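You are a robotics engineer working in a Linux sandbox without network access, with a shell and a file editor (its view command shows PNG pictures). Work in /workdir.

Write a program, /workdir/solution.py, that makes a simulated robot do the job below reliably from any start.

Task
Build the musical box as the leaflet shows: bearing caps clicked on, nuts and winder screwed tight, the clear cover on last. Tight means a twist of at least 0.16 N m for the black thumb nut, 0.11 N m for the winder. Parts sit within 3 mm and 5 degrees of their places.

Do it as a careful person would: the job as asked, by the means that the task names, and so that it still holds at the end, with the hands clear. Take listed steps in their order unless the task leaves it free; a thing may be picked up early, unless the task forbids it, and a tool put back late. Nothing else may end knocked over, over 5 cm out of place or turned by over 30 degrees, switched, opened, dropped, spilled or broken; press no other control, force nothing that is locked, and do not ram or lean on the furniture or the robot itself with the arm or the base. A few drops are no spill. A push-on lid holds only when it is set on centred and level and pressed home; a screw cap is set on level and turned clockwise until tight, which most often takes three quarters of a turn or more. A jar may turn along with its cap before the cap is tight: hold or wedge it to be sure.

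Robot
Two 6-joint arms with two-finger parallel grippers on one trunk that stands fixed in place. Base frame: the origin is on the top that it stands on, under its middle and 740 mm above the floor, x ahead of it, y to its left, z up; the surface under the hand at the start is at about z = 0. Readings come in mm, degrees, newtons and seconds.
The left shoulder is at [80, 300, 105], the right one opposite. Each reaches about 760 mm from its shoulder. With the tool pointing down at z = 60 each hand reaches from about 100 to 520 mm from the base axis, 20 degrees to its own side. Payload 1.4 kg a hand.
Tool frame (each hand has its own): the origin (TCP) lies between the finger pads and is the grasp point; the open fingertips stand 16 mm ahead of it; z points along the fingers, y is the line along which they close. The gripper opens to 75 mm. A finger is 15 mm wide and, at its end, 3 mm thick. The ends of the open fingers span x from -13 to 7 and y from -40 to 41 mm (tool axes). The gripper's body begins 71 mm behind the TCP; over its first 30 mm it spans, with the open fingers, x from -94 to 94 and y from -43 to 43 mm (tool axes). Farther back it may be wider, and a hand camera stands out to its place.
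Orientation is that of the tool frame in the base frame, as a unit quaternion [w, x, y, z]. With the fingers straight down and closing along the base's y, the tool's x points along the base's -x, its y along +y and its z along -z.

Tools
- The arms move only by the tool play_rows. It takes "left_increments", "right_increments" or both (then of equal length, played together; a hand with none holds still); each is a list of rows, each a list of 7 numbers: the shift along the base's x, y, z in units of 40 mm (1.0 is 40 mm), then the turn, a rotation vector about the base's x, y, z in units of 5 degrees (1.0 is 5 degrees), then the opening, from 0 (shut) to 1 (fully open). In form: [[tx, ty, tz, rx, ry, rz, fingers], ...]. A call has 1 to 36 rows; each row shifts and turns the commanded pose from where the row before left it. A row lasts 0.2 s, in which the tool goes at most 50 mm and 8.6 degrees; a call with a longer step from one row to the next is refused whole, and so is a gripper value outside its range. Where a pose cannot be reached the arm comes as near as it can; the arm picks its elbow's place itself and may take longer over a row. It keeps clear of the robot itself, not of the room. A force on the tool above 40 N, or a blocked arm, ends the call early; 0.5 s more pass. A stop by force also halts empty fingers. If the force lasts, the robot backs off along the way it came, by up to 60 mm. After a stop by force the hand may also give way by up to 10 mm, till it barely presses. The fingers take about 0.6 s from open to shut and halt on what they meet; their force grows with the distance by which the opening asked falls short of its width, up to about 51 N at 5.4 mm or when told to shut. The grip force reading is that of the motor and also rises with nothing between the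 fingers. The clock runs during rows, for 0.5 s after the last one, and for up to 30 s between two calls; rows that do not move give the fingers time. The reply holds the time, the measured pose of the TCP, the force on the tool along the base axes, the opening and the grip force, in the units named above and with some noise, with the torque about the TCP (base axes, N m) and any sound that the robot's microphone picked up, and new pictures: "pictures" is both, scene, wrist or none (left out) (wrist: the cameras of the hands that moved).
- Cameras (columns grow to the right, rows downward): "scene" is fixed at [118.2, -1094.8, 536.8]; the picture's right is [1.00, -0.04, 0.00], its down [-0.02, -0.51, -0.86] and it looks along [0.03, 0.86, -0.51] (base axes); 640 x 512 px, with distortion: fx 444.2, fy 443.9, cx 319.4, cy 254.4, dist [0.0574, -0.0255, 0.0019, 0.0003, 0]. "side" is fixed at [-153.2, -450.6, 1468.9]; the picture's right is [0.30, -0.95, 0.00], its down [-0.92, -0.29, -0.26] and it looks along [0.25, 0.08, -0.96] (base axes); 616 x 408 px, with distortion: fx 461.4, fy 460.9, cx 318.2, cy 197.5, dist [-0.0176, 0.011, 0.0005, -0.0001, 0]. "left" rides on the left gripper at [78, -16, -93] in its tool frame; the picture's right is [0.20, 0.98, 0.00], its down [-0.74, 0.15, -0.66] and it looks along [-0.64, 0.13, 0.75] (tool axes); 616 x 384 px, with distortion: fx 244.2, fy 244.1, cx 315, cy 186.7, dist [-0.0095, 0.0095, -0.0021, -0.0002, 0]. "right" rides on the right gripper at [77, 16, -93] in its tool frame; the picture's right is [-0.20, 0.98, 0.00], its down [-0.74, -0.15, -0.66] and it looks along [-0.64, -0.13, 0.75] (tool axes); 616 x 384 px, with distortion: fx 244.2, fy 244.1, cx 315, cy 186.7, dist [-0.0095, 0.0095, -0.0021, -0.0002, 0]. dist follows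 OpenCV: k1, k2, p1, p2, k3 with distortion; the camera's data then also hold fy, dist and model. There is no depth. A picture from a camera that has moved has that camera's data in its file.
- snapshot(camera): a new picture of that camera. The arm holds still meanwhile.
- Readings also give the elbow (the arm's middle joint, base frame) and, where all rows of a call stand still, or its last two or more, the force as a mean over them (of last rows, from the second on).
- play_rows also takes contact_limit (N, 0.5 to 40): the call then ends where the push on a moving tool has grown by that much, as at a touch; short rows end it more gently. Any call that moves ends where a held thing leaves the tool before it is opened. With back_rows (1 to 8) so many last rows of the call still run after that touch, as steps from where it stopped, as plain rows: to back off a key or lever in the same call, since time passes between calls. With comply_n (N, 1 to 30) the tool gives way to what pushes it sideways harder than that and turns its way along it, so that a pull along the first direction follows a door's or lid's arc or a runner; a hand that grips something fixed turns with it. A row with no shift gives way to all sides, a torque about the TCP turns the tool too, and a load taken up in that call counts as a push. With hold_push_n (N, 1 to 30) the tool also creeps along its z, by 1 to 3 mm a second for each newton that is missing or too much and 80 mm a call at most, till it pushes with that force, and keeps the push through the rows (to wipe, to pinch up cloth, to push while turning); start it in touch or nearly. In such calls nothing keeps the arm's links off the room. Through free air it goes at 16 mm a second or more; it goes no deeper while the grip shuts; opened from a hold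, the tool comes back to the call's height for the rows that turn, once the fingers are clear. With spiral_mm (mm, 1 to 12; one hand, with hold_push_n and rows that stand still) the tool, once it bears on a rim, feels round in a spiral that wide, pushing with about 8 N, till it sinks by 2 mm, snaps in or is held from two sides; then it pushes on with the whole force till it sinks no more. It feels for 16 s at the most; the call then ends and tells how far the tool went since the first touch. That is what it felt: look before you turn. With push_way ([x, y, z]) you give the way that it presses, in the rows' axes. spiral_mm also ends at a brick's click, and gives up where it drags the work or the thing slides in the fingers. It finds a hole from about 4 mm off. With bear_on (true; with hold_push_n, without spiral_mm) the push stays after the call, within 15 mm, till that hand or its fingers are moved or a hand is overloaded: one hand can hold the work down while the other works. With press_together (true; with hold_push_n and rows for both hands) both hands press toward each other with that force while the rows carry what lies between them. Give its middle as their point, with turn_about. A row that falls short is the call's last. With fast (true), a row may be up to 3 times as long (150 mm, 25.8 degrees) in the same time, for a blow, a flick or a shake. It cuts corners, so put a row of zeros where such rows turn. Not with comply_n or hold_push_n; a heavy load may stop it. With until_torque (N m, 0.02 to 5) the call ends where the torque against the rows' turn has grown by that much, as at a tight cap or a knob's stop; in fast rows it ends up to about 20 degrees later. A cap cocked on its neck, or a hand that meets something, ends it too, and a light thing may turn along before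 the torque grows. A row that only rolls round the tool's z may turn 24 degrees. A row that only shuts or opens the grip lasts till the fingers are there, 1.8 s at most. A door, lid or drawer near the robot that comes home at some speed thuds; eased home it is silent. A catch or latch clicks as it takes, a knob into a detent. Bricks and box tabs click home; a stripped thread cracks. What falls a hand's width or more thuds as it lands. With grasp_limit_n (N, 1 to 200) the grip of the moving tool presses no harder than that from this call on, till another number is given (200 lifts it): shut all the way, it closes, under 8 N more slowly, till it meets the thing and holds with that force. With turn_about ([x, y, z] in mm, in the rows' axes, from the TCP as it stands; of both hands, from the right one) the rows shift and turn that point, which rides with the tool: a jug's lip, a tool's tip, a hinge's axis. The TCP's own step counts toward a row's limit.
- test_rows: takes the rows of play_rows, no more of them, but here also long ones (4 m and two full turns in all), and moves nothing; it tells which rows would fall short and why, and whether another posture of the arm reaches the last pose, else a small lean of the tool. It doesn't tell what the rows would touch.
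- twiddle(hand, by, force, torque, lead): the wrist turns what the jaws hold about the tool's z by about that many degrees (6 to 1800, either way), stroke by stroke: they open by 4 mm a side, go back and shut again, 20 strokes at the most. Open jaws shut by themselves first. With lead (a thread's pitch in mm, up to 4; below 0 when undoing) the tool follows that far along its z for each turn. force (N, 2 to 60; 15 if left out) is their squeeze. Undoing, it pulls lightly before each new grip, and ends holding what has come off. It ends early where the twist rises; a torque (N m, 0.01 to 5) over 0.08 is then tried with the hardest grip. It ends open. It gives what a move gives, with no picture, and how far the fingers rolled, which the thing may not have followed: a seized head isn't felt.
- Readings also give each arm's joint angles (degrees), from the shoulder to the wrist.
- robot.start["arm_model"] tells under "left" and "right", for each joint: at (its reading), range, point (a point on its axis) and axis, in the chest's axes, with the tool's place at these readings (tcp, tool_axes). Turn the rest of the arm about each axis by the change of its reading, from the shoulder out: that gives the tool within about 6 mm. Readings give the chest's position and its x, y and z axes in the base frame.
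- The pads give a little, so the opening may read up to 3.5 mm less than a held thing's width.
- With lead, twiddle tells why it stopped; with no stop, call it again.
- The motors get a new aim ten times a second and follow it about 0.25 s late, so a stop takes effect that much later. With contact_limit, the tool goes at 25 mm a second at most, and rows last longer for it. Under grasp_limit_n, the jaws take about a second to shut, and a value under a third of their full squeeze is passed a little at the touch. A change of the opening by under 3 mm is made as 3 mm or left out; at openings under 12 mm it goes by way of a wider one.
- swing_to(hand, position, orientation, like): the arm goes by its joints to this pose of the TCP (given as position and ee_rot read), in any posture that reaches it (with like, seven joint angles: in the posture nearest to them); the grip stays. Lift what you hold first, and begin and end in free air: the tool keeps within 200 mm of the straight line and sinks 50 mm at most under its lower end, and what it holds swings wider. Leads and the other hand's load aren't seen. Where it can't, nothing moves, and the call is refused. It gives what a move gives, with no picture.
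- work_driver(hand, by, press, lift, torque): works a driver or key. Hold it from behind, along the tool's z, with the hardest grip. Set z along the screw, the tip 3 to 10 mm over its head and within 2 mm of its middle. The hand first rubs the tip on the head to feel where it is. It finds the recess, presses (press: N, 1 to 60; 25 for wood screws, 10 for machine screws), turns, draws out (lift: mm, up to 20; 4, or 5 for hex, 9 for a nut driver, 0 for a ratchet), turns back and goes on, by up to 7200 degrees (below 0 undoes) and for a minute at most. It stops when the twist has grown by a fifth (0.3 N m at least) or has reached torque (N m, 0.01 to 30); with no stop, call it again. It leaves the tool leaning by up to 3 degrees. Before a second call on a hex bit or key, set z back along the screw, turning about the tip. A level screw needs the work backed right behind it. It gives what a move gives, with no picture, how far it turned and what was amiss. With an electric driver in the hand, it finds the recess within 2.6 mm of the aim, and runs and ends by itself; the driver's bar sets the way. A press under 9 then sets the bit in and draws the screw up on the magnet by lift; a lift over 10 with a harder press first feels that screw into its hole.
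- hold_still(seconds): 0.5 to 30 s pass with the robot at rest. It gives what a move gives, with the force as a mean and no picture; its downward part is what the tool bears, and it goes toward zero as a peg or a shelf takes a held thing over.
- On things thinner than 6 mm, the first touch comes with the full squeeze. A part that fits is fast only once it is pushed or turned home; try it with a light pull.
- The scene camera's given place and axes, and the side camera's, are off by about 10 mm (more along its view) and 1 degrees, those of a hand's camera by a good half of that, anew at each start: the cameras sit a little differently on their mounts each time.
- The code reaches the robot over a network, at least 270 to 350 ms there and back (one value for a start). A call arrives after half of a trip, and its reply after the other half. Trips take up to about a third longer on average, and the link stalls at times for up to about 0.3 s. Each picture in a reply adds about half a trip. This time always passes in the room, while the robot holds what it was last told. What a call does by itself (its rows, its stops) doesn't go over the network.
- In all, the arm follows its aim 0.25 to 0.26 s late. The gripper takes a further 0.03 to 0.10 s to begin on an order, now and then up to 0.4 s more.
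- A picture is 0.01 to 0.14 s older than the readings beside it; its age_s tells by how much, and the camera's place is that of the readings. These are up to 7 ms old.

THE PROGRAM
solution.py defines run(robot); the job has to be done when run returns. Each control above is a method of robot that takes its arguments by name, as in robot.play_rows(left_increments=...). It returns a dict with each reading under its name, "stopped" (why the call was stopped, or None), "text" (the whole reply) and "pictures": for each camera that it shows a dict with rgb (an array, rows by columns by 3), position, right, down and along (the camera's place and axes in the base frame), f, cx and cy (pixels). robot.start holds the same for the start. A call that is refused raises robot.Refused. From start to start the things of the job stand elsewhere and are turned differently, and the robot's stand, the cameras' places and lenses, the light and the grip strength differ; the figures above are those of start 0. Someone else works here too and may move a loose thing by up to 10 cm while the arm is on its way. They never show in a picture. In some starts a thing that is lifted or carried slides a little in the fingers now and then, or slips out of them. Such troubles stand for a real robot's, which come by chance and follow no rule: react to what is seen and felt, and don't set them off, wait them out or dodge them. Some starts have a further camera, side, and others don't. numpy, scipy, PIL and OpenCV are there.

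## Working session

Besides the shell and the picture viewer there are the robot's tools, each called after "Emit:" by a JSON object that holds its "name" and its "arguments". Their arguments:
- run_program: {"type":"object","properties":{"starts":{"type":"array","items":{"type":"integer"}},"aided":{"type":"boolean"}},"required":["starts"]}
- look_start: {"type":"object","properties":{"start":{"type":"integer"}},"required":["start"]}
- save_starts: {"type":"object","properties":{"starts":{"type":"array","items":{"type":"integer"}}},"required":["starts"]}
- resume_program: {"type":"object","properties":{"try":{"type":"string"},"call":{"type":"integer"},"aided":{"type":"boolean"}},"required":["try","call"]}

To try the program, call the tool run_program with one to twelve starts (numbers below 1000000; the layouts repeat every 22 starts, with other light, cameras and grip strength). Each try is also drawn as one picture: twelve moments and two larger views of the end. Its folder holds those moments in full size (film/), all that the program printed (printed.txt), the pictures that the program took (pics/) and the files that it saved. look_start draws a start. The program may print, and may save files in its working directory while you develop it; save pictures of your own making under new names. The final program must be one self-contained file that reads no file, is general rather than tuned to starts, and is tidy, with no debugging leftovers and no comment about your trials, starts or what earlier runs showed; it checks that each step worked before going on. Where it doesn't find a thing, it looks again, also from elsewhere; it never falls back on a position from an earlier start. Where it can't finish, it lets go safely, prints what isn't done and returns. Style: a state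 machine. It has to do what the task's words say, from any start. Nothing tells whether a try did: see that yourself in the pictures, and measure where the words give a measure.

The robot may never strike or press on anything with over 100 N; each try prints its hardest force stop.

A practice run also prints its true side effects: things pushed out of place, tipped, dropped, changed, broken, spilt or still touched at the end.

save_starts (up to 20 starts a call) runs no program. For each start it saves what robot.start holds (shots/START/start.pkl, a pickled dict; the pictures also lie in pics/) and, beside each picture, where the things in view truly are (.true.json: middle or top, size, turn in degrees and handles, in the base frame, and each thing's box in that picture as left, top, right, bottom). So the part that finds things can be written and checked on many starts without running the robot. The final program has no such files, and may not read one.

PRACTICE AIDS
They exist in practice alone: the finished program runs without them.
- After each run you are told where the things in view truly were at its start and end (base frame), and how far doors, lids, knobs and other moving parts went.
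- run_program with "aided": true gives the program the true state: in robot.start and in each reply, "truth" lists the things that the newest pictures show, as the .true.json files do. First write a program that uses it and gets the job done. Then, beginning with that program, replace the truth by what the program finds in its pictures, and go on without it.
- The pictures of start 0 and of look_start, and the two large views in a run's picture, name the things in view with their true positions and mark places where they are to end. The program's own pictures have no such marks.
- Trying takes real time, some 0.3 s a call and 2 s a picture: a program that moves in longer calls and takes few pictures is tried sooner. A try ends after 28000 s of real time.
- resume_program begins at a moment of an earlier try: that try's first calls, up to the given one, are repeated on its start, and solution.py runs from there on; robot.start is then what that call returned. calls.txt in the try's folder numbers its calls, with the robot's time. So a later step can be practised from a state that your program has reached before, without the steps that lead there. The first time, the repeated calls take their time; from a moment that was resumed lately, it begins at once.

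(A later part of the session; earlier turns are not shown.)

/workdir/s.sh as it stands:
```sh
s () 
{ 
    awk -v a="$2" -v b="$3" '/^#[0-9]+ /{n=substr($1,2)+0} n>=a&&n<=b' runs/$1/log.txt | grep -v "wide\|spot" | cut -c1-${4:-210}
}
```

Emit:
{"name": "run_program", "arguments": {"starts": [39,40,41,42,43]}}

```text
start 39: the program ran to its end; ended at 1450 s after 631 calls; force stops 0; side effects: none; picture: runs/030_start39/film.png
truly, at the start (base frame, mm): pinned cylinder middle [187.0, -177.0, 15.0], turned -4.0 degrees; steel comb middle [324.0, -141.0, 17.0], turned -119.0 degrees; copper clamp bar middle [377.0, -171.0, 16.0], turned -119.0 degrees; spring barrel middle [305.0, -259.0, 11.0], turned -5.0 degrees; governor wheel middle [182.0, -277.0, 9.0], turned 170.0 degrees; air brake middle [337.0, -313.0, 12.0], turned 166.0 degrees; clear cover middle [443.0, 147.0, 50.0], turned -89.0 degrees; bearing cap middle [140.0, -27.0, 5.0], turned 72.0 degrees; bearing cap middle [460.0, -129.0, 5.0], turned -136.0 degrees; black thumb nut middle [249.0, -286.0, 7.0], turned -61.0 degrees; black thumb nut middle [327.0, -49.0, 7.0], turned 132.0 degrees; winder middle [484.0, -40.0, 6.0], turned -165.0 degrees; key block middle [412.0, 438.0, 29.0], turned -90.0 degrees; comb rest middle [342.0, -151.0, 7.0], turned -119.0 degrees; key block middle [255.0, 438.0, 29.0], turned -90.0 degrees; musical box base middle [275.0, 140.0, 37.0], turned -90.0 degrees
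truly, at the end (base frame, mm): pinned cylinder middle [298.0, 137.0, 58.0], turned -90.0 degrees; steel comb middle [254.0, 136.0, 56.0], turned -90.0 degrees; copper clamp bar middle [239.0, 136.0, 61.0], turned -90.0 degrees; spring barrel middle [252.0, 231.0, 45.0], turned 26.0 degrees; governor wheel middle [297.0, 49.0, 43.0], turned -176.0 degrees; air brake middle [253.0, 49.0, 49.0], turned -91.0 degrees; clear cover middle [277.0, 141.0, 74.0], turned -90.0 degrees; bearing cap middle [298.0, 203.0, 64.0], turned 89.0 degrees; bearing cap middle [297.0, 74.0, 64.0], turned -91.0 degrees; black thumb nut middle [240.0, 168.0, 69.0], turned 76.0 degrees; black thumb nut middle [239.0, 104.0, 69.0], turned -179.0 degrees; winder middle [252.0, 231.0, 71.0], turned 126.0 degrees; key block middle [255.0, 438.0, 29.0], turned -90.0 degrees; black piano key middle [232.0, 585.0, 15.0], turned -180.0 degrees; black piano key middle [274.0, 585.0, 15.0], turned -180.0 degrees; black piano key middle [316.0, 585.0, 15.0], turned -180.0 degrees
setback at call 132 grasp cap it is not where it was
setback at call 149 grasp cap it is not where it was
The musical box is built.

start 40: the program ran to its end; ended at 1910 s after 854 calls; force stops 0; side effects: none; picture: runs/030_start40/film.png
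truly, at the start (base frame, mm): pinned cylinder middle [104.0, 11.0, 20.0], turned -82.0 degrees; steel comb middle [405.0, -125.0, 17.0], turned -67.0 degrees; copper clamp bar middle [461.0, -101.0, 16.0], turned -67.0 degrees; spring barrel middle [251.0, -94.0, 11.0], turned 41.0 degrees; governor wheel middle [135.0, -119.0, 9.0], turned 167.0 degrees; air brake middle [382.0, -261.0, 12.0], turned 106.0 degrees; clear cover middle [443.0, 163.0, 50.0], turned -92.0 degrees; bearing cap middle [323.0, -27.0, 5.0], turned 43.0 degrees; bearing cap middle [314.0, -243.0, 5.0], turned -136.0 degrees; black thumb nut middle [222.0, -207.0, 7.0], turned -178.0 degrees; black thumb nut middle [292.0, -156.0, 7.0], turned -139.0 degrees; winder middle [420.0, 0.0, 6.0], turned -17.0 degrees; key block middle [412.0, 438.0, 29.0], turned -90.0 degrees; comb rest middle [423.0, -117.0, 7.0], turned -67.0 degrees; key block middle [255.0, 438.0, 29.0], turned -90.0 degrees; musical box base middle [275.0, 140.0, 37.0], turned -90.0 degrees
truly, at the end (base frame, mm): pinned cylinder middle [295.0, 82.0, 58.0], turned -77.0 degrees; steel comb middle [254.0, 71.0, 56.0], turned -77.0 degrees; copper clamp bar middle [239.0, 67.0, 61.0], turned 103.0 degrees; spring barrel middle [230.0, 163.0, 45.0], turned 92.0 degrees; governor wheel middle [135.0, -119.0, 9.0], turned 167.0 degrees; air brake middle [382.0, -261.0, 12.0], turned 106.0 degrees; clear cover middle [443.0, 163.0, 50.0], turned -92.0 degrees; bearing cap middle [281.0, 145.0, 64.0], turned -78.0 degrees; bearing cap middle [309.0, 19.0, 64.0], turned -79.0 degrees; black thumb nut middle [246.0, 36.0, 69.0], turned 71.0 degrees; black thumb nut middle [232.0, 98.0, 69.0], turned -112.0 degrees; winder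 middle [163.0, 54.0, 15.0], turned -20.0 degrees; key block middle [255.0, 438.0, 29.0], turned -90.0 degrees; black piano key middle [190.0, 585.0, 15.0], turned -180.0 degrees; black piano key middle [232.0, 585.0, 15.0], turned -180.0 degrees; black piano key middle [274.0, 585.0, 15.0], turned -180.0 degrees
setback at call 112 insert cap it slipped out of the fingers
setback at call 476 insert winder it does not go in
setback at call 483 insert winder it slipped out of the fingers
setback at call 505 grasp winder the fingers met something on their way down
setback at call 549 grasp winder it is not where it was
setback at call 567 plan winder no hand can pick it up
setback at call 608 grasp winder it is not where it was
setback at call 609 plan winder no hand can pick it up
setback at call 615 search winder it is not to be found
setback at call 662 grasp winder the fingers did not close on it
setback at call 691 grasp winder the fingers did not close on it
setback at call 707 grasp winder there is no room for the fingers
setback at call 717 grasp winder the fingers did not close on it
setback at call 768 grasp winder it is not where it was
setback at call 791 search winder it is not to be found
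setback at call 849 grasp winder it is not where it was
Not done: winder, brake, wheel, cover. Stopped at the winder: it is not where it was.

start 41: the program ran to its end; ended at 1119 s after 476 calls; force stops 0; side effects: none; picture: runs/030_start41/film.png
truly, at the start (base frame, mm): pinned cylinder middle [367.0, -617.0, 15.0], turned -12.0 degrees; steel comb middle [374.0, -382.0, 17.0], turned -91.0 degrees; copper clamp bar middle [435.0, -383.0, 16.0], turned -91.0 degrees; spring barrel middle [233.0, -527.0, 11.0], turned 177.0 degrees; governor wheel middle [131.0, -382.0, 9.0], turned -153.0 degrees; air brake middle [447.0, -476.0, 12.0], turned -67.0 degrees; clear cover middle [441.0, -185.0, 50.0], turned -88.0 degrees; bearing cap middle [392.0, -479.0, 5.0], turned 153.0 degrees; bearing cap middle [288.0, -521.0, 5.0], turned 178.0 degrees; black thumb nut middle [167.0, -589.0, 7.0], turned 115.0 degrees; black thumb nut middle [165.0, -234.0, 7.0], turned 7.0 degrees; winder middle [289.0, -357.0, 6.0], turned 38.0 degrees; front strip middle [403.0, 310.0, 12.0], turned -90.0 degrees; fall board middle [447.0, 310.0, 15.0], turned -90.0 degrees; black piano key middle [358.0, 285.0, 15.0], turned -180.0 degrees; black piano key middle [316.0, 285.0, 15.0], turned -180.0 degrees
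truly, at the end (base frame, mm): pinned cylinder middle [297.0, -164.0, 58.0], turned -90.0 degrees; steel comb middle [253.0, -165.0, 56.0], turned -90.0 degrees; copper clamp bar middle [238.0, -165.0, 61.0], turned 90.0 degrees; spring barrel middle [250.0, -69.0, 45.0], turned -93.0 degrees; governor wheel middle [297.0, -251.0, 43.0], turned 103.0 degrees; air brake middle [253.0, -251.0, 49.0], turned 90.0 degrees; clear cover middle [275.0, -160.0, 74.0], turned -90.0 degrees; bearing cap middle [297.0, -227.0, 64.0], turned -90.0 degrees; bearing cap middle [296.0, -98.0, 64.0], turned 90.0 degrees; black thumb nut middle [238.0, -133.0, 69.0], turned -150.0 degrees; black thumb nut middle [239.0, -197.0, 69.0], turned -60.0 degrees; winder middle [250.0, -70.0, 71.0], turned 136.0 degrees; cylinder rest middle [220.0, -400.0, 7.0], turned -90.0 degrees; black piano key middle [190.0, 285.0, 15.0], turned -180.0 degrees; black piano key middle [232.0, 285.0, 15.0], turned -180.0 degrees; black piano key middle [274.0, 285.0, 15.0], turned -180.0 degrees
setback at call 422 grasp wheel the arm fell short
The musical box is built.

start 42: the program ran to its end; ended at 1194 s after 519 calls; force stops 0; side effects: none; picture: runs/030_start42/film.png
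truly, at the start (base frame, mm): pinned cylinder middle [62.0, -107.0, 18.0], turned 161.0 degrees; steel comb middle [313.0, -179.0, 17.0], turned -85.0 degrees; copper clamp bar middle [374.0, -173.0, 16.0], turned -85.0 degrees; spring barrel middle [227.0, -296.0, 11.0], turned -89.0 degrees; governor wheel middle [387.0, -318.0, 9.0], turned 157.0 degrees; air brake middle [425.0, -245.0, 12.0], turned 127.0 degrees; clear cover middle [448.0, 40.0, 50.0], turned -90.0 degrees; bearing cap middle [375.0, -375.0, 5.0], turned 16.0 degrees; bearing cap middle [188.0, -373.0, 5.0], turned 27.0 degrees; black thumb nut middle [186.0, -217.0, 7.0], turned 136.0 degrees; black thumb nut middle [322.0, -294.0, 7.0], turned 59.0 degrees; winder middle [451.0, -159.0, 6.0], turned 51.0 degrees; key block middle [412.0, 338.0, 29.0], turned -90.0 degrees; key block middle [255.0, 338.0, 29.0], turned -90.0 degrees; comb rest middle [333.0, -177.0, 7.0], turned -85.0 degrees; black piano key middle [358.0, 485.0, 15.0], turned -180.0 degrees
truly, at the end (base frame, mm): pinned cylinder middle [296.0, 36.0, 58.0], turned -90.0 degrees; steel comb middle [253.0, 34.0, 56.0], turned -90.0 degrees; copper clamp bar middle [239.0, 34.0, 61.0], turned -90.0 degrees; spring barrel middle [249.0, 129.0, 45.0], turned 112.0 degrees; governor wheel middle [296.0, -53.0, 43.0], turned -172.0 degrees; air brake middle [252.0, -53.0, 49.0], turned -90.0 degrees; clear cover middle [274.0, 38.0, 74.0], turned -90.0 degrees; bearing cap middle [296.0, 101.0, 64.0], turned -88.0 degrees; bearing cap middle [296.0, -28.0, 64.0], turned -90.0 degrees; black thumb nut middle [238.0, 2.0, 69.0], turned -148.0 degrees; black thumb nut middle [238.0, 66.0, 69.0], turned 113.0 degrees; winder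 middle [249.0, 129.0, 71.0], turned 127.0 degrees; black piano key middle [232.0, 485.0, 15.0], turned -180.0 degrees; black piano key middle [274.0, 485.0, 15.0], turned -180.0 degrees; key block middle [255.0, 338.0, 29.0], turned -90.0 degrees; black piano key middle [316.0, 485.0, 15.0], turned -180.0 degrees
setback at call 137 insert cap it does not go in
setback at call 484 grasp cover it is not where it was
The musical box is built.

start 43: the program ran to its end; ended at 1132 s after 661 calls; force stops 2, the hardest at 48 N; side effects: none; picture: runs/030_start43/film.png
truly, at the start (base frame, mm): pinned cylinder middle [22.0, -117.0, 18.0], turned 161.0 degrees; steel comb middle [369.0, -171.0, 17.0], turned -118.0 degrees; copper clamp bar middle [423.0, -200.0, 16.0], turned -118.0 degrees; spring barrel middle [264.0, -316.0, 11.0], turned -108.0 degrees; governor wheel middle [200.0, -243.0, 9.0], turned 55.0 degrees; air brake middle [226.0, -190.0, 12.0], turned 159.0 degrees; clear cover middle [386.0, 83.0, 50.0], turned -92.0 degrees; bearing cap middle [349.0, -291.0, 5.0], turned -123.0 degrees; bearing cap middle [197.0, -318.0, 5.0], turned 36.0 degrees; black thumb nut middle [234.0, -100.0, 7.0], turned 109.0 degrees; black thumb nut middle [324.0, -351.0, 7.0], turned -48.0 degrees; winder middle [182.0, -107.0, 6.0], turned 170.0 degrees; key block middle [362.0, 388.0, 29.0], turned -90.0 degrees; comb rest middle [386.0, -181.0, 7.0], turned -118.0 degrees; key block middle [205.0, 388.0, 29.0], turned -90.0 degrees; musical box leaflet middle [569.0, -110.0, 133.0], turned -90.0 degrees
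truly, at the end (base frame, mm): pinned cylinder middle [247.0, 85.0, 58.0], turned -90.0 degrees; steel comb middle [131.0, 81.0, 14.0], turned -90.0 degrees; copper clamp bar middle [423.0, -200.0, 16.0], turned -118.0 degrees; spring barrel middle [264.0, -316.0, 11.0], turned -108.0 degrees; governor wheel middle [200.0, -243.0, 9.0], turned 55.0 degrees; air brake middle [226.0, -190.0, 12.0], turned 159.0 degrees; clear cover middle [386.0, 83.0, 50.0], turned -92.0 degrees; bearing cap middle [247.0, 151.0, 64.0], turned -90.0 degrees; bearing cap middle [247.0, 22.0, 64.0], turned -91.0 degrees; black thumb nut middle [234.0, -100.0, 7.0], turned 109.0 degrees; black thumb nut middle [324.0, -351.0, 7.0], turned -48.0 degrees; winder middle [182.0, -107.0, 6.0], turned 170.0 degrees; key block middle [205.0, 388.0, 29.0], turned -90.0 degrees; black piano key middle [182.0, 535.0, 15.0], turned -180.0 degrees; black piano key middle [224.0, 535.0, 15.0], turned -180.0 degrees; black piano key middle [140.0, 535.0, 15.0], turned -180.0 degrees
setback at call 109 insert cap the arm does not reach there
setback at call 143 insert cap it does not click
setback at call 155 insert cap it does not click
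setback at call 160 insert cap the arm was stopped on its way
setback at call 190 set_down cap no hand can take it to its place
setback at call 201 insert cap the arm does not reach there
setback at call 211 set_down cap no hand can take it to its place
setback at call 235 set_down cap no hand can take it to its place
setback at call 252 set_down cap no hand can take it to its place
setback at call 267 set_down cap no hand can take it to its place
setback at call 282 set_down cap no hand can take it to its place
setback at call 341 insert comb it slipped out of the fingers
setback at call 367 grasp comb the arm fell short
setback at call 379 plan comb no hand can pick it up
setback at call 391 plan comb no hand can pick it up
setback at call 403 plan comb no hand can pick it up
setback at call 425 grasp comb the arm fell short
setback at call 520 grasp comb no free way for the arm
setback at call 531 grasp comb there is no room for the fingers
setback at call 532 plan comb no hand can pick it up
setback at call 580 grasp comb there is no room for the fingers
setback at call 590 grasp comb the fingers did not close on it
setback at call 613 grasp comb there is no room for the fingers
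setback at call 614 plan comb no hand can pick it up
setback at call 631 plan comb no hand can pick it up
setback at call 657 grasp comb there is no room for the fingers
Not done: comb, bar, nut, nut, barrel, winder, brake, wheel, cover. Stopped at the comb: there is no room for the fingers.
```

```bash
cd /workdir && python rep.py 030 | cut -c1-330; grep -n "" runs/029_start36/calls.txt | tail -3; ls runs/029_start36 runs/029_start36/pics | head -20
```

```text
## runs/030_start39
cylinder #45    31s gr in [0.6  0.28 0.32]  
cap      #65   108s gr sd gr sd gr in [1.14 0.87 2.46]  ['snap']
cap      #128  185s gr SEARCH gr SEARCH gr sd gr sd gr in [0.43 0.08 1.17]  ['!it is not where it was @ watch < t', '!it is not where it was @ watch < t', 'snap']
comb     #214   87s gr sd gr in pr [0.88 0.55 0.59]  
bar      #261   86s gr sd gr in pr [0.79 0.18 2.53]  
nut      #313  265s gr sd gr in sc [0.17 0.44 1.47] turn 2082 M ['-0.02', '-0.01', '0.0', '0.0'] 
nut      #398  211s gr in sc [0.19 0.43 0.75] turn 2025 M ['-0.02', '0.0', '-0.04'] 
barrel   #453   85s gr sd gr in [0.16 0.93 0.57]  
winder   #502  170s gr ha in sc [0.38 1.14 0.47] turn 881 M ['-0.08', '-0.07', '-0.18'] 
brake    #569   46s gr in [0.09 0.5  0.84]  
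wheel    #590   33s gr in [0.49 1.32 0.58]  
cover    #609   35s gr in [0.78 0.91 0.54]  
## runs/030_start40
cylinder #44    30s gr in [0.8  0.57 0.7 ]  
cap      #61   221s gr sd gr sd gr in SEARCH gr sd gr in [1.38 1.17 2.82]  ['thud', '!it slipped out of the fingers @ pl', 'snap']
cap      #173   82s gr sd gr in [0.08 0.7  1.92]  ['snap']
comb     #220   93s gr sd gr in pr [0.51 0.09 2.07]  
bar      #268   86s gr sd gr in pr [0.87 0.81 2.12]  
nut      #314  184s gr in sc [0.44 0.66 0.94] turn 2032 M ['-0.01', '-0.02', '-0.07'] 
nut      #366  188s gr in sc [0.37 0.39 0.89] turn 2010 M ['-0.1', '-0.05', '0.01'] 
barrel   #420   45s gr in [0.31 1.1  0.29]  
winder   #442  876s gr ha in in SEARCH gr fi SEARCH gr SEARCH SEARCH gr SEARCH SEARCH gr SEARCH gr SEARCH gr gr SEARCH gr ha sd gr SEARCH SEARCH SEARCH gr fi   ['!it does not go in @ insert < inser', '!it slipped out of the fingers @ pl', '!the fingers met something on their', '!it is not where it was @ watch < t', '!no hand can
## runs/030_start41
cylinder #44    41s gr in [0.79 0.65 0.33]  
cap      #68    76s gr sd gr in [0.55 0.96 1.82]  ['snap']
cap      #110   73s gr sd gr in [0.5  0.66 2.2 ]  ['snap']
comb     #145   49s gr in pr [0.15 0.07 1.15]  
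bar      #169   62s gr in pr [0.62 0.38 2.15]  
nut      #197  186s gr in sc [0.55 0.79 1.59] turn 2008 M ['-0.05', '0.03', '-0.04'] 
nut      #248  188s gr in sc [0.34 0.37 1.42] turn 2008 M ['-0.03', '-0.01', '-0.05'] 
barrel   #305   45s gr in [0.43 0.14 0.43]  
winder   #325  171s gr ha in sc [0.29 0.58 0.85] turn 1004 M ['-0.07', '-0.08', '-0.16'] 
brake    #395   40s gr in [0.43 0.86 0.68]  
wheel    #416   53s gr gr in [1.13 0.5  0.56]  ['!the arm fell short @ play < probe ']
cover    #455   28s gr in [0.33 0.06 0.22]  
## runs/030_start42
cylinder #45    44s gr in [1.62 0.33 0.17]  
cap      #70   133s gr sd gr sd gr in in [0.42 0.49 1.19]  ['!it does not go in @ insert < inser', 'snap']
cap      #150   79s gr sd gr in [0.55 0.44 1.9 ]  ['snap']
comb     #194   63s gr in pr [0.52 0.37 1.02]  
bar      #224   65s gr in pr [0.52 0.9  1.8 ]  
nut      #256  192s gr in sc [0.33 0.5  1.11] turn 2028 M ['-0.01', '0.01', '-0.02'] 
nut      #314  181s gr in sc [0.32 0.41 0.31] turn 2019 M ['-0.04', '-0.05', '-0.08'] 
barrel   #365   39s gr in [0.15 0.27 0.77]  
winder   #386  148s gr ha in sc [0.13 1.08 1.37] turn 906 M ['-0.09', '-0.13', '-0.17'] 
brake    #442   36s gr in [0.24 1.11 0.29]  
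wheel    #463   31s gr in [0.75 0.38 0.5 ]  
cover    #480   71s gr SEARCH gr in [0.73 0.11 0.21]  ['!it is not where it was @ watch < t']
## runs/030_start43
cylinder #45    45s gr in [0.86 0.32 0.17]  
cap      #69   418s gr sd gr sd gr in sd gr in in in sd gr sd gr in sd gr sd gr sd gr sd gr sd gr in [0.54 0.5  1.  ]  ['!the arm does not reach there @ rea', '!it does not click @ insert < inser', '!it does not click @ insert < inser', '!the arm was stopped on its way @ g', '!no hand can take it to its place @', '!the arm does 
cap      #304   41s gr in [0.55 0.85 1.32]  ['snap']
comb     #326  520s gr in SEARCH gr SEARCH SEARCH SEARCH SEARCH gr SEARCH gr gr SEARCH gr gr SEARCH gr SEARCH SEARCH gr fi   ['!it slipped out of the fingers @ pl', '!the arm fell short @ play < probe ', '!no hand can pick it up @ plan', '!no hand can pick it up @ plan', '!no hand can pick it up @ plan', '!the arm fell short @ p
445:445 963.8 s play_rows
446:446 964.4 s test_rows
447:447 970.0 s play_rows
runs/029_start36:
calls.txt
film
film.png
pics
printed.txt
solution.py

runs/029_start36/pics:
000_left.json
000_left.png
000_right.json
000_right.png
000_scene.json
000_scene.png
000_side.json
000_side.png
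004_left.json
004_left.png
007_left.json
```

View /workdir/runs/029_start36/film.png

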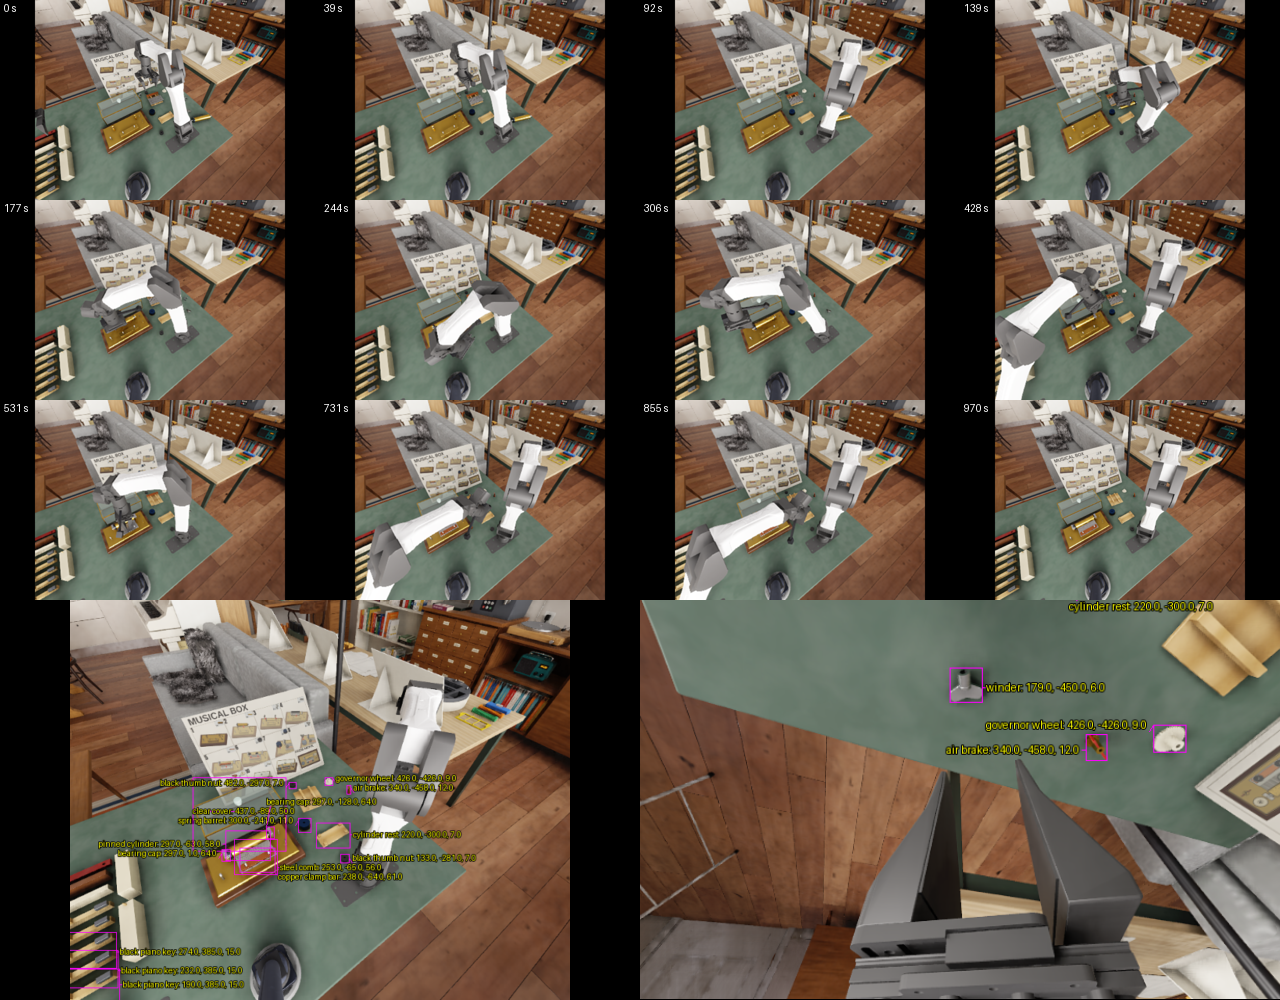

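```bash
cd /workdir && . ./s.sh; s 030_start40 455 506 215 | grep -v "== [LRN]" | cut -c1-215 | head -120
```

```text
#456 t1062 r n17 [-68.  -66.4 139.7  83.7  55.2 -34.4] pictu=wrist -> p [355.0, -64.7, 185.4] F [0.6, 0.6, -1.4] M [0.0, 0.01, 0.0] gap 10.7 53.3  
    meas winder sup 0.59 share 0.73 surp 2.2 [0.9 1.  0. ] [ 0.01 -0.49  1.43 -0.96 -0.29 -0.08]
#459 t1070 l n23 [ 111.5 -501.5   24.   -33.2  -85.5  -33.1] pictu=wrist -> p [287.2, -36.8, 194.7] F [-0.1, 0.5, 1.1] M [-0.03, 0.0, -0.04] gap 45.4 0.0  
    meas winder sup 0.57 share 0.77 surp 1.3 [0.98 1.   0.  ] [ 0.13 -1.13 -0.93  1.48 -0.03 -0.84]
#460 t1072 l n7 [28.1 -4.8 -3.4  0.6 -0.1 -1.5] conta=8.0 pictu=wrist -> p [315.5, -41.2, 189.4] F [-0.8, 0.4, -0.3] M [0.01, 0.0, 0.0] gap 45.4 0.1  
    meas winder sup 0.64 share 0.76 surp 1.0 [0.98 1.   0.  ] [-0.3  -0.33 -0.92  0.19  0.35  0.12]
#461 t1074 l n2 [ 2.5 -0.5  1.7  0.1 -0.2 -0.5] conta=15.0 -> p [317.8, -41.8, 190.6] F [-0.6, -1.1, 0.6] M [0.02, 0.0, 0.04] gap 45.4 0.0  
#462 t1076 l n6 [15.5 -4.1 -0.2 -0.3  0.1  0. ] conta=5.0 -> p [333.8, -45.2, 191.6] F [0.3, -0.1, -0.9] M [0.0, -0.01, 0.04] gap 45.4 0.0  
#463 t1077 l n1 [0. 0. 0. 0. 0. 0.]  -> p [333.8, -45.7, 190.6] F [0.2, -0.6, 0.5] M [-0.02, -0.04, 0.0] gap 30.8 53.0  
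#464 t1079 r n2 [0. 0. 0. 0. 0. 0.]  -> p [354.3, -64.4, 185.9] F [0.9, 0.2, -0.2] M [-0.03, 0.01, 0.01] gap 17.7 0.0  
#465 t1080 r n5 [-11.7 -43.4   3.4   0.1   0.1   0. ]  -> p [344.1, -107.0, 189.3] F [0.7, 0.2, 0.0] M [0.01, -0.03, -0.02] gap 17.7 0.0  
#467 t1085 r n15 [-169.4 -356.8  -19.3  -53.    59.7  -54.4]  -> p [175.1, -464.0, 170.7] F [-0.2, 0.5, -1.5] M [0.01, -0.03, -0.03] gap 17.7 0.2  
#468 t1086 l n1 [0. 0. 0. 0. 0. 0.] pictu=wrist -> p [333.9, -45.7, 190.7] F [0.0, -0.7, -0.3] M [0.03, 0.0, 0.03] gap 30.8 52.9  
    meas winder sup 0.63 share 0.73 surp 0.6 [0.96 1.   0.  ] [-0.12  0.34  0.41  0.22  0.2   0.12]
== PLAN winder  [call 468, setbacks 0, cpu 133, rss 304]
   leg INSERT left * last part at [357.38 -53.72 188.65] cpu 0.0
== INSERT winder  [call 468, setbacks 0, cpu 133, rss 304]
#472 t1096 l n36 [-83.4 281.6 -80.7 206.7  34.6 -90.7] pictu=wrist -> p [251.8, 235.1, 110.7] F [0.3, -0.4, 0.5] M [-0.02, -0.02, 0.01] gap 30.8 53.1  
      off [ 1.03 -0.71 25.59] tilt 0.3
    meas winder sup 0.65 share 0.73 surp 1.6 [0.47 1.   0.  ] [ 0.11  0.05 -0.42  0.25  0.2  -0.48]
    meas base sup 0.66 share 0.43 surp 2.7 [] [ 1.35  1.74  0.64  0.31 -0.16  0.23]
#473 t1098 l n2 [-0.4  1.3 -0.7  0.4 -0.4  0.3] conta=15.0 -> p [251.4, 236.1, 110.2] F [0.2, 0.1, 0.2] M [0.02, 0.0, -0.03] gap 30.8 53.6  
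      off [-0.11 -0.36 24.31] tilt 0.2
#474 t1100 l n3 [-0.   0.2 -9.2  0.1 -0.2  0.3] conta=8.0 pictu=wrist -> p [250.6, 235.8, 101.2] F [0.1, -0.1, 0.8] M [0.02, -0.01, 0.0] gap 30.8 52.9  
      off [-0.59 -0.59 15.34] tilt 0.4
    meas winder sup 0.65 share 0.73 surp 0.9 [0.49 1.   0.  ] [-0.01  0.22 -0.03  0.53  0.24 -0.18]
    meas base sup 0.63 share 0.40 surp 2.8 [] [-0.23 -0.45  0.52  0.07 -0.12 -0.12]
#475 t1102 l n6 [ 0.5 -0.1 -9.7  0.7 -0.  -0.1] conta=6.0 -> p [250.6, 236.5, 94.7] F [0.0, 0.6, 0.5] M [-0.03, 0.0, 0.05] gap 30.8 52.9 STOP row 5 (left hand): the force on the tool changed by as much as was asked;
      off [-0.69  0.85  8.31] tilt 0.3
#476 t1115 l n2 [0. 0. 0. 0. 0. 0.] hold_=6.0 spira=4 push_=[0, 0, -1] -> p [241.9, 230.0, 87.3] F [-2.7, 3.3, 11.0] M [-0.38, -0.27, 0.04] gap 30.8 53.1  the left tool went since the first touch: [-8.4, -3.8, -1.0]
      off [-8.53 -3.48  0.59] tilt 4.7
!! SETBACK it does not go in @ insert < insert
#477 t1117 l n5 [ 0.3  0.3 30.  -0.   0.   0. ]  -> p [228.8, 218.5, 100.7] F [-0.5, 1.6, -9.9] M [0.3, 0.17, 0.02] gap 30.8 53.2  
== PLAN winder  [call 477, setbacks 1, cpu 135, rss 304]
   leg INSERT left * last part at [228.73 214.86  69.02] cpu 0.0
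== INSERT winder  [call 477, setbacks 1, cpu 135, rss 304]
#481 t1128 l n35 [ 22.9  18.7   5.8 -26.9  40.8 236.4] pictu=wrist -> p [260.8, 235.7, 111.6] F [1.2, 0.5, 0.1] M [0.03, 0.0, -0.03] gap 29.9 53.0  
      off [ 8.46 -2.59 30.69] tilt 2.8
    meas winder sup 0.40 share 0.72 surp 4.0 [0.83 1.   0.  ] [ 0.03  0.78 -0.42  5.52  0.03 -0.02]
    meas base sup 0.16 share 0.36 surp 3.5 [] [ 0.93  3.31 -0.08  0.2  -0.13  0.22]
    meas base sup 0.18 share 0.38 surp 1.6 [] [0.35 5.49 0.2  0.52 0.35 2.02]
#482 t1130 l n4 [-9.6  2.9 -6.6 -3.1 -2.2  0.2] conta=15.0 -> p [251.0, 238.4, 105.0] F [0.2, -0.4, -0.5] M [0.01, -0.01, 0.0] gap 29.9 53.2  
      off [-0.28 -0.17 24.1 ] tilt 0.1
#483 t1131 l n3 [ 0.2  0.1 -9.  -0.  -0.1 -0. ] conta=8.0 pictu=wrist -> p [250.7, 238.4, 98.8] F [0.3, -0.9, -0.1] M [-0.01, 0.02, 0.03] gap 0.0 27.2 STOP row 2 (left hand): the held thing left the tool; the comman
!! SETBACK it slipped out of the fingers @ play < probe < glide < creep < insert < insert
#484 t1133 l n5 [ 0.3  0.2 30.  -0.  -0.  -0. ]  -> p [251.5, 238.6, 128.8] F [-0.5, -0.4, -0.6] M [0.04, 0.0, 0.01] gap 0.0 27.2  
== SEARCH winder  [call 484, setbacks 2, cpu 136, rss 304]
#486 t1138 l n17 [ -21.4    3.5   13.8   22.   -21.6 -117.5] pictu=wrist -> p [229.1, 242.7, 142.4] F [-0.1, 0.2, -0.7] M [0.01, 0.04, -0.01] gap 0.0 26.9  
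    meas base sup 0.19 share 0.65 surp 3.6 [] [-5.77 -5.75  0.33  0.07 -0.07 -0.96]
    meas base sup 0.19 share 0.65 surp 2.8 [] [-4.44 -4.69  1.8   1.14 -1.14 -1.25]
    meas cover sup 0.66 share 0.37 surp 1.4 [0.52 0.99 0.4 ] [-2.04  0.06 -0.09 -0.19 -0.66 -0.08]
#488 t1143 l n8 [ -6.   56.7 -21.5 -19.9 -13.6 -48.4] pictu=wrist -> p [224.3, 300.0, 121.2] F [0.8, 0.1, -0.3] M [0.01, 0.01, -0.02] gap 0.0 26.8  
    meas base sup 0.21 share 0.49 surp 1.9 [] [-0.46 -3.63 -0.14  0.05  0.   -4.98]
    meas base sup 0.21 share 0.48 surp 1.8 [] [-3.59 -2.15  2.32 -0.46  0.72 -6.57]
    meas cover sup 0.64 share 0.71 surp 1.5 [0.51 1.   0.51] [ 1.47 -0.57 -1.5  -0.96 -0.05 -0.06]
#490 t1147 l n9 [  76.4 -287.6  -22.2   18.8    7.8   19.1] pictu=wrist -> p [300.7, 12.7, 98.0] F [0.0, 1.2, -0.4] M [0.02, -0.03, -0.01] gap 0.0 26.7  
    meas base sup 0.28 share 0.17 surp 1.0 [] [-2.3  -0.18  0.24 -0.16 -0.1   1.72]
    meas base sup 0.29 share 0.17 surp 2.2 [] [-2.39 -1.11 -7.65 -0.56 -0.57  2.73]
#492 t1152 l n13 [-21.9  15.3   8.9 -10.9   5.4 -89.7] pictu=wrist -> p [279.3, 28.3, 107.5] F [0.6, 0.5, -0.5] M [0.03, -0.03, -0.01] gap 0.0 26.7  
    meas base sup 0.32 share 0.25 surp 2.6 [] [-3.01 -7.63  1.86  0.19 -0.21 -3.89]
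    meas base sup 0.33 share 0.25 surp 1.9 [] [-5.35 -7.22  0.09  0.5  -0.06 -3.65]
#494 t1159 l n24 [ 14.1   8.2  -1.5  18.9 -25.6 177. ] pictu=wrist -> p [292.1, 36.2, 106.0] F [-1.2, 0.2, 0.2] M [-0.03, 0.01, 0.02] gap 0.0 27.2  
    meas base sup 0.20 share 0.56 surp 2.2 [] [-4.65 -3.09 -0.71  0.52  0.09 -1.51]
    meas base sup 0.19 share 0.57 surp 2.0 [] [-9.97 -1.69 -1.39 -0.95  0.66  5.6 ]
    SEEK True 16 guesses 5 s
        0.30 False [273.75  35.5   51.34] up [ 0.28 -0.38  0.88]
        0.27 False [275.94  35.73  55.92] up [-0.63  0.11 -0.77]
        0.26 True [273.07  47.46  39.84] up [-0.    0.96 -0.28]
        0.20 False [277.63  51.71  48.17] up [ 0.07  0.98 -0.2 ]
== PLAN winder  [call 494, setbacks 2, cpu 147, rss 304]
   leg GRASP right 1 [164.  64.   0.] part at [269.62  40.87  38.63] cpu 0.5
== GRASP winder  [call 494, setbacks 2, cpu 147, rss 304]
#498 t1170 l n13 [-117.4  427.6   64.    -9.     7.6   12.8]  -> p [177.4, 463.8, 169.3] F [0.2, 0.1, 0.8] M [-0.02, -0.03, 0.05] gap 0.0 27.5  
#500 t1176 r n20 [112.6 490.6 -76.9  29.4 -25.6 142.4] pictu=wrist -> p [286.6, 28.4, 94.9] F [-1.3, -1.1, -0.7] M [0.04, -0.04, 0.03] gap 45.8 0.1  
    meas winder sup 0.37 share 0.86 surp 3.7 [0.74 1.   0.  ] [ 3.77 -0.37  2.27  4.32 -0.87 12.88]
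    meas base sup 0.30 share 0.46 surp 1.9 [] [-6.95 -2.79 -0.13 -0.33 -0.07  5.62]
    meas base sup 0.34 share 0.40 surp 3.0 [] [-15.61   1.7   -0.52  -0.1    0.18  12.92]
#501 t1178 r n3 [-5.3  0.6 -4.2 -0.2 -4.2 12.9] pictu=wrist -> p [282.0, 28.0, 92.3] F [-1.1, -1.1, 1.4] M [-0.01, -0.02, 0.0] gap 45.8 0.0  
    meas winder sup 0.27 share 0.86 surp 1.5 [0.69 1.   0.  ] [-2.07  1.88  1.27  0.1   0.78  0.83]
#502 t1180 r n2 [ 1.  -0.6 -2.5  0.2 -0.8  0.5] conta=15.0 -> p [279.4, 28.0, 90.4] F [-0.2, -0.3, 1.7] M [0.04, 0.01, -0.01] gap 45.6 0.0  
#503 t1181 r n2 [ 3.6 -0.5 -0.7 -0.1 -1.7  0. ] conta=15.0 -> p [278.9, 26.5, 88.5] F [-1.2, 1.1, 1.3] M [0.01, 0.06, 0.0] gap 45.6 0.1  
#504 t1182 r n2 [ 4.   1.   1.2 -0.  -1.   0.1] conta=15.0 -> p [281.2, 26.9, 90.3] F [-2.7, -0.2, 1.5] M [0.0, 0.0, 0.03] gap 45.5 0.0  
#505 t1184 r n6 [ -2.4  -0.5 -21.2   0.1  -0.1   0.2] conta=5.0 -> p [275.3, 25.6, 86.9] F [-1.4, -0.9, 1.0] M [0.02, 0.01, 0.0] gap 45.8 0.1 STOP row 3 (right hand): the force on the tool changed by as much as was 
!! SETBACK the fingers met something on their way down @ take < grasp
#506 t1186 r n5 [ 0.1 -0.2 30.   0.   0.   0. ]  -> p [277.1, 26.2, 114.1] F [0.4, 0.2, -0.8] M [0.02, 0.02, -0.01] gap 45.8 0.0  
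== FIND_BASE winder  [call 506, setbacks 3, cpu 149, rss 304]
```

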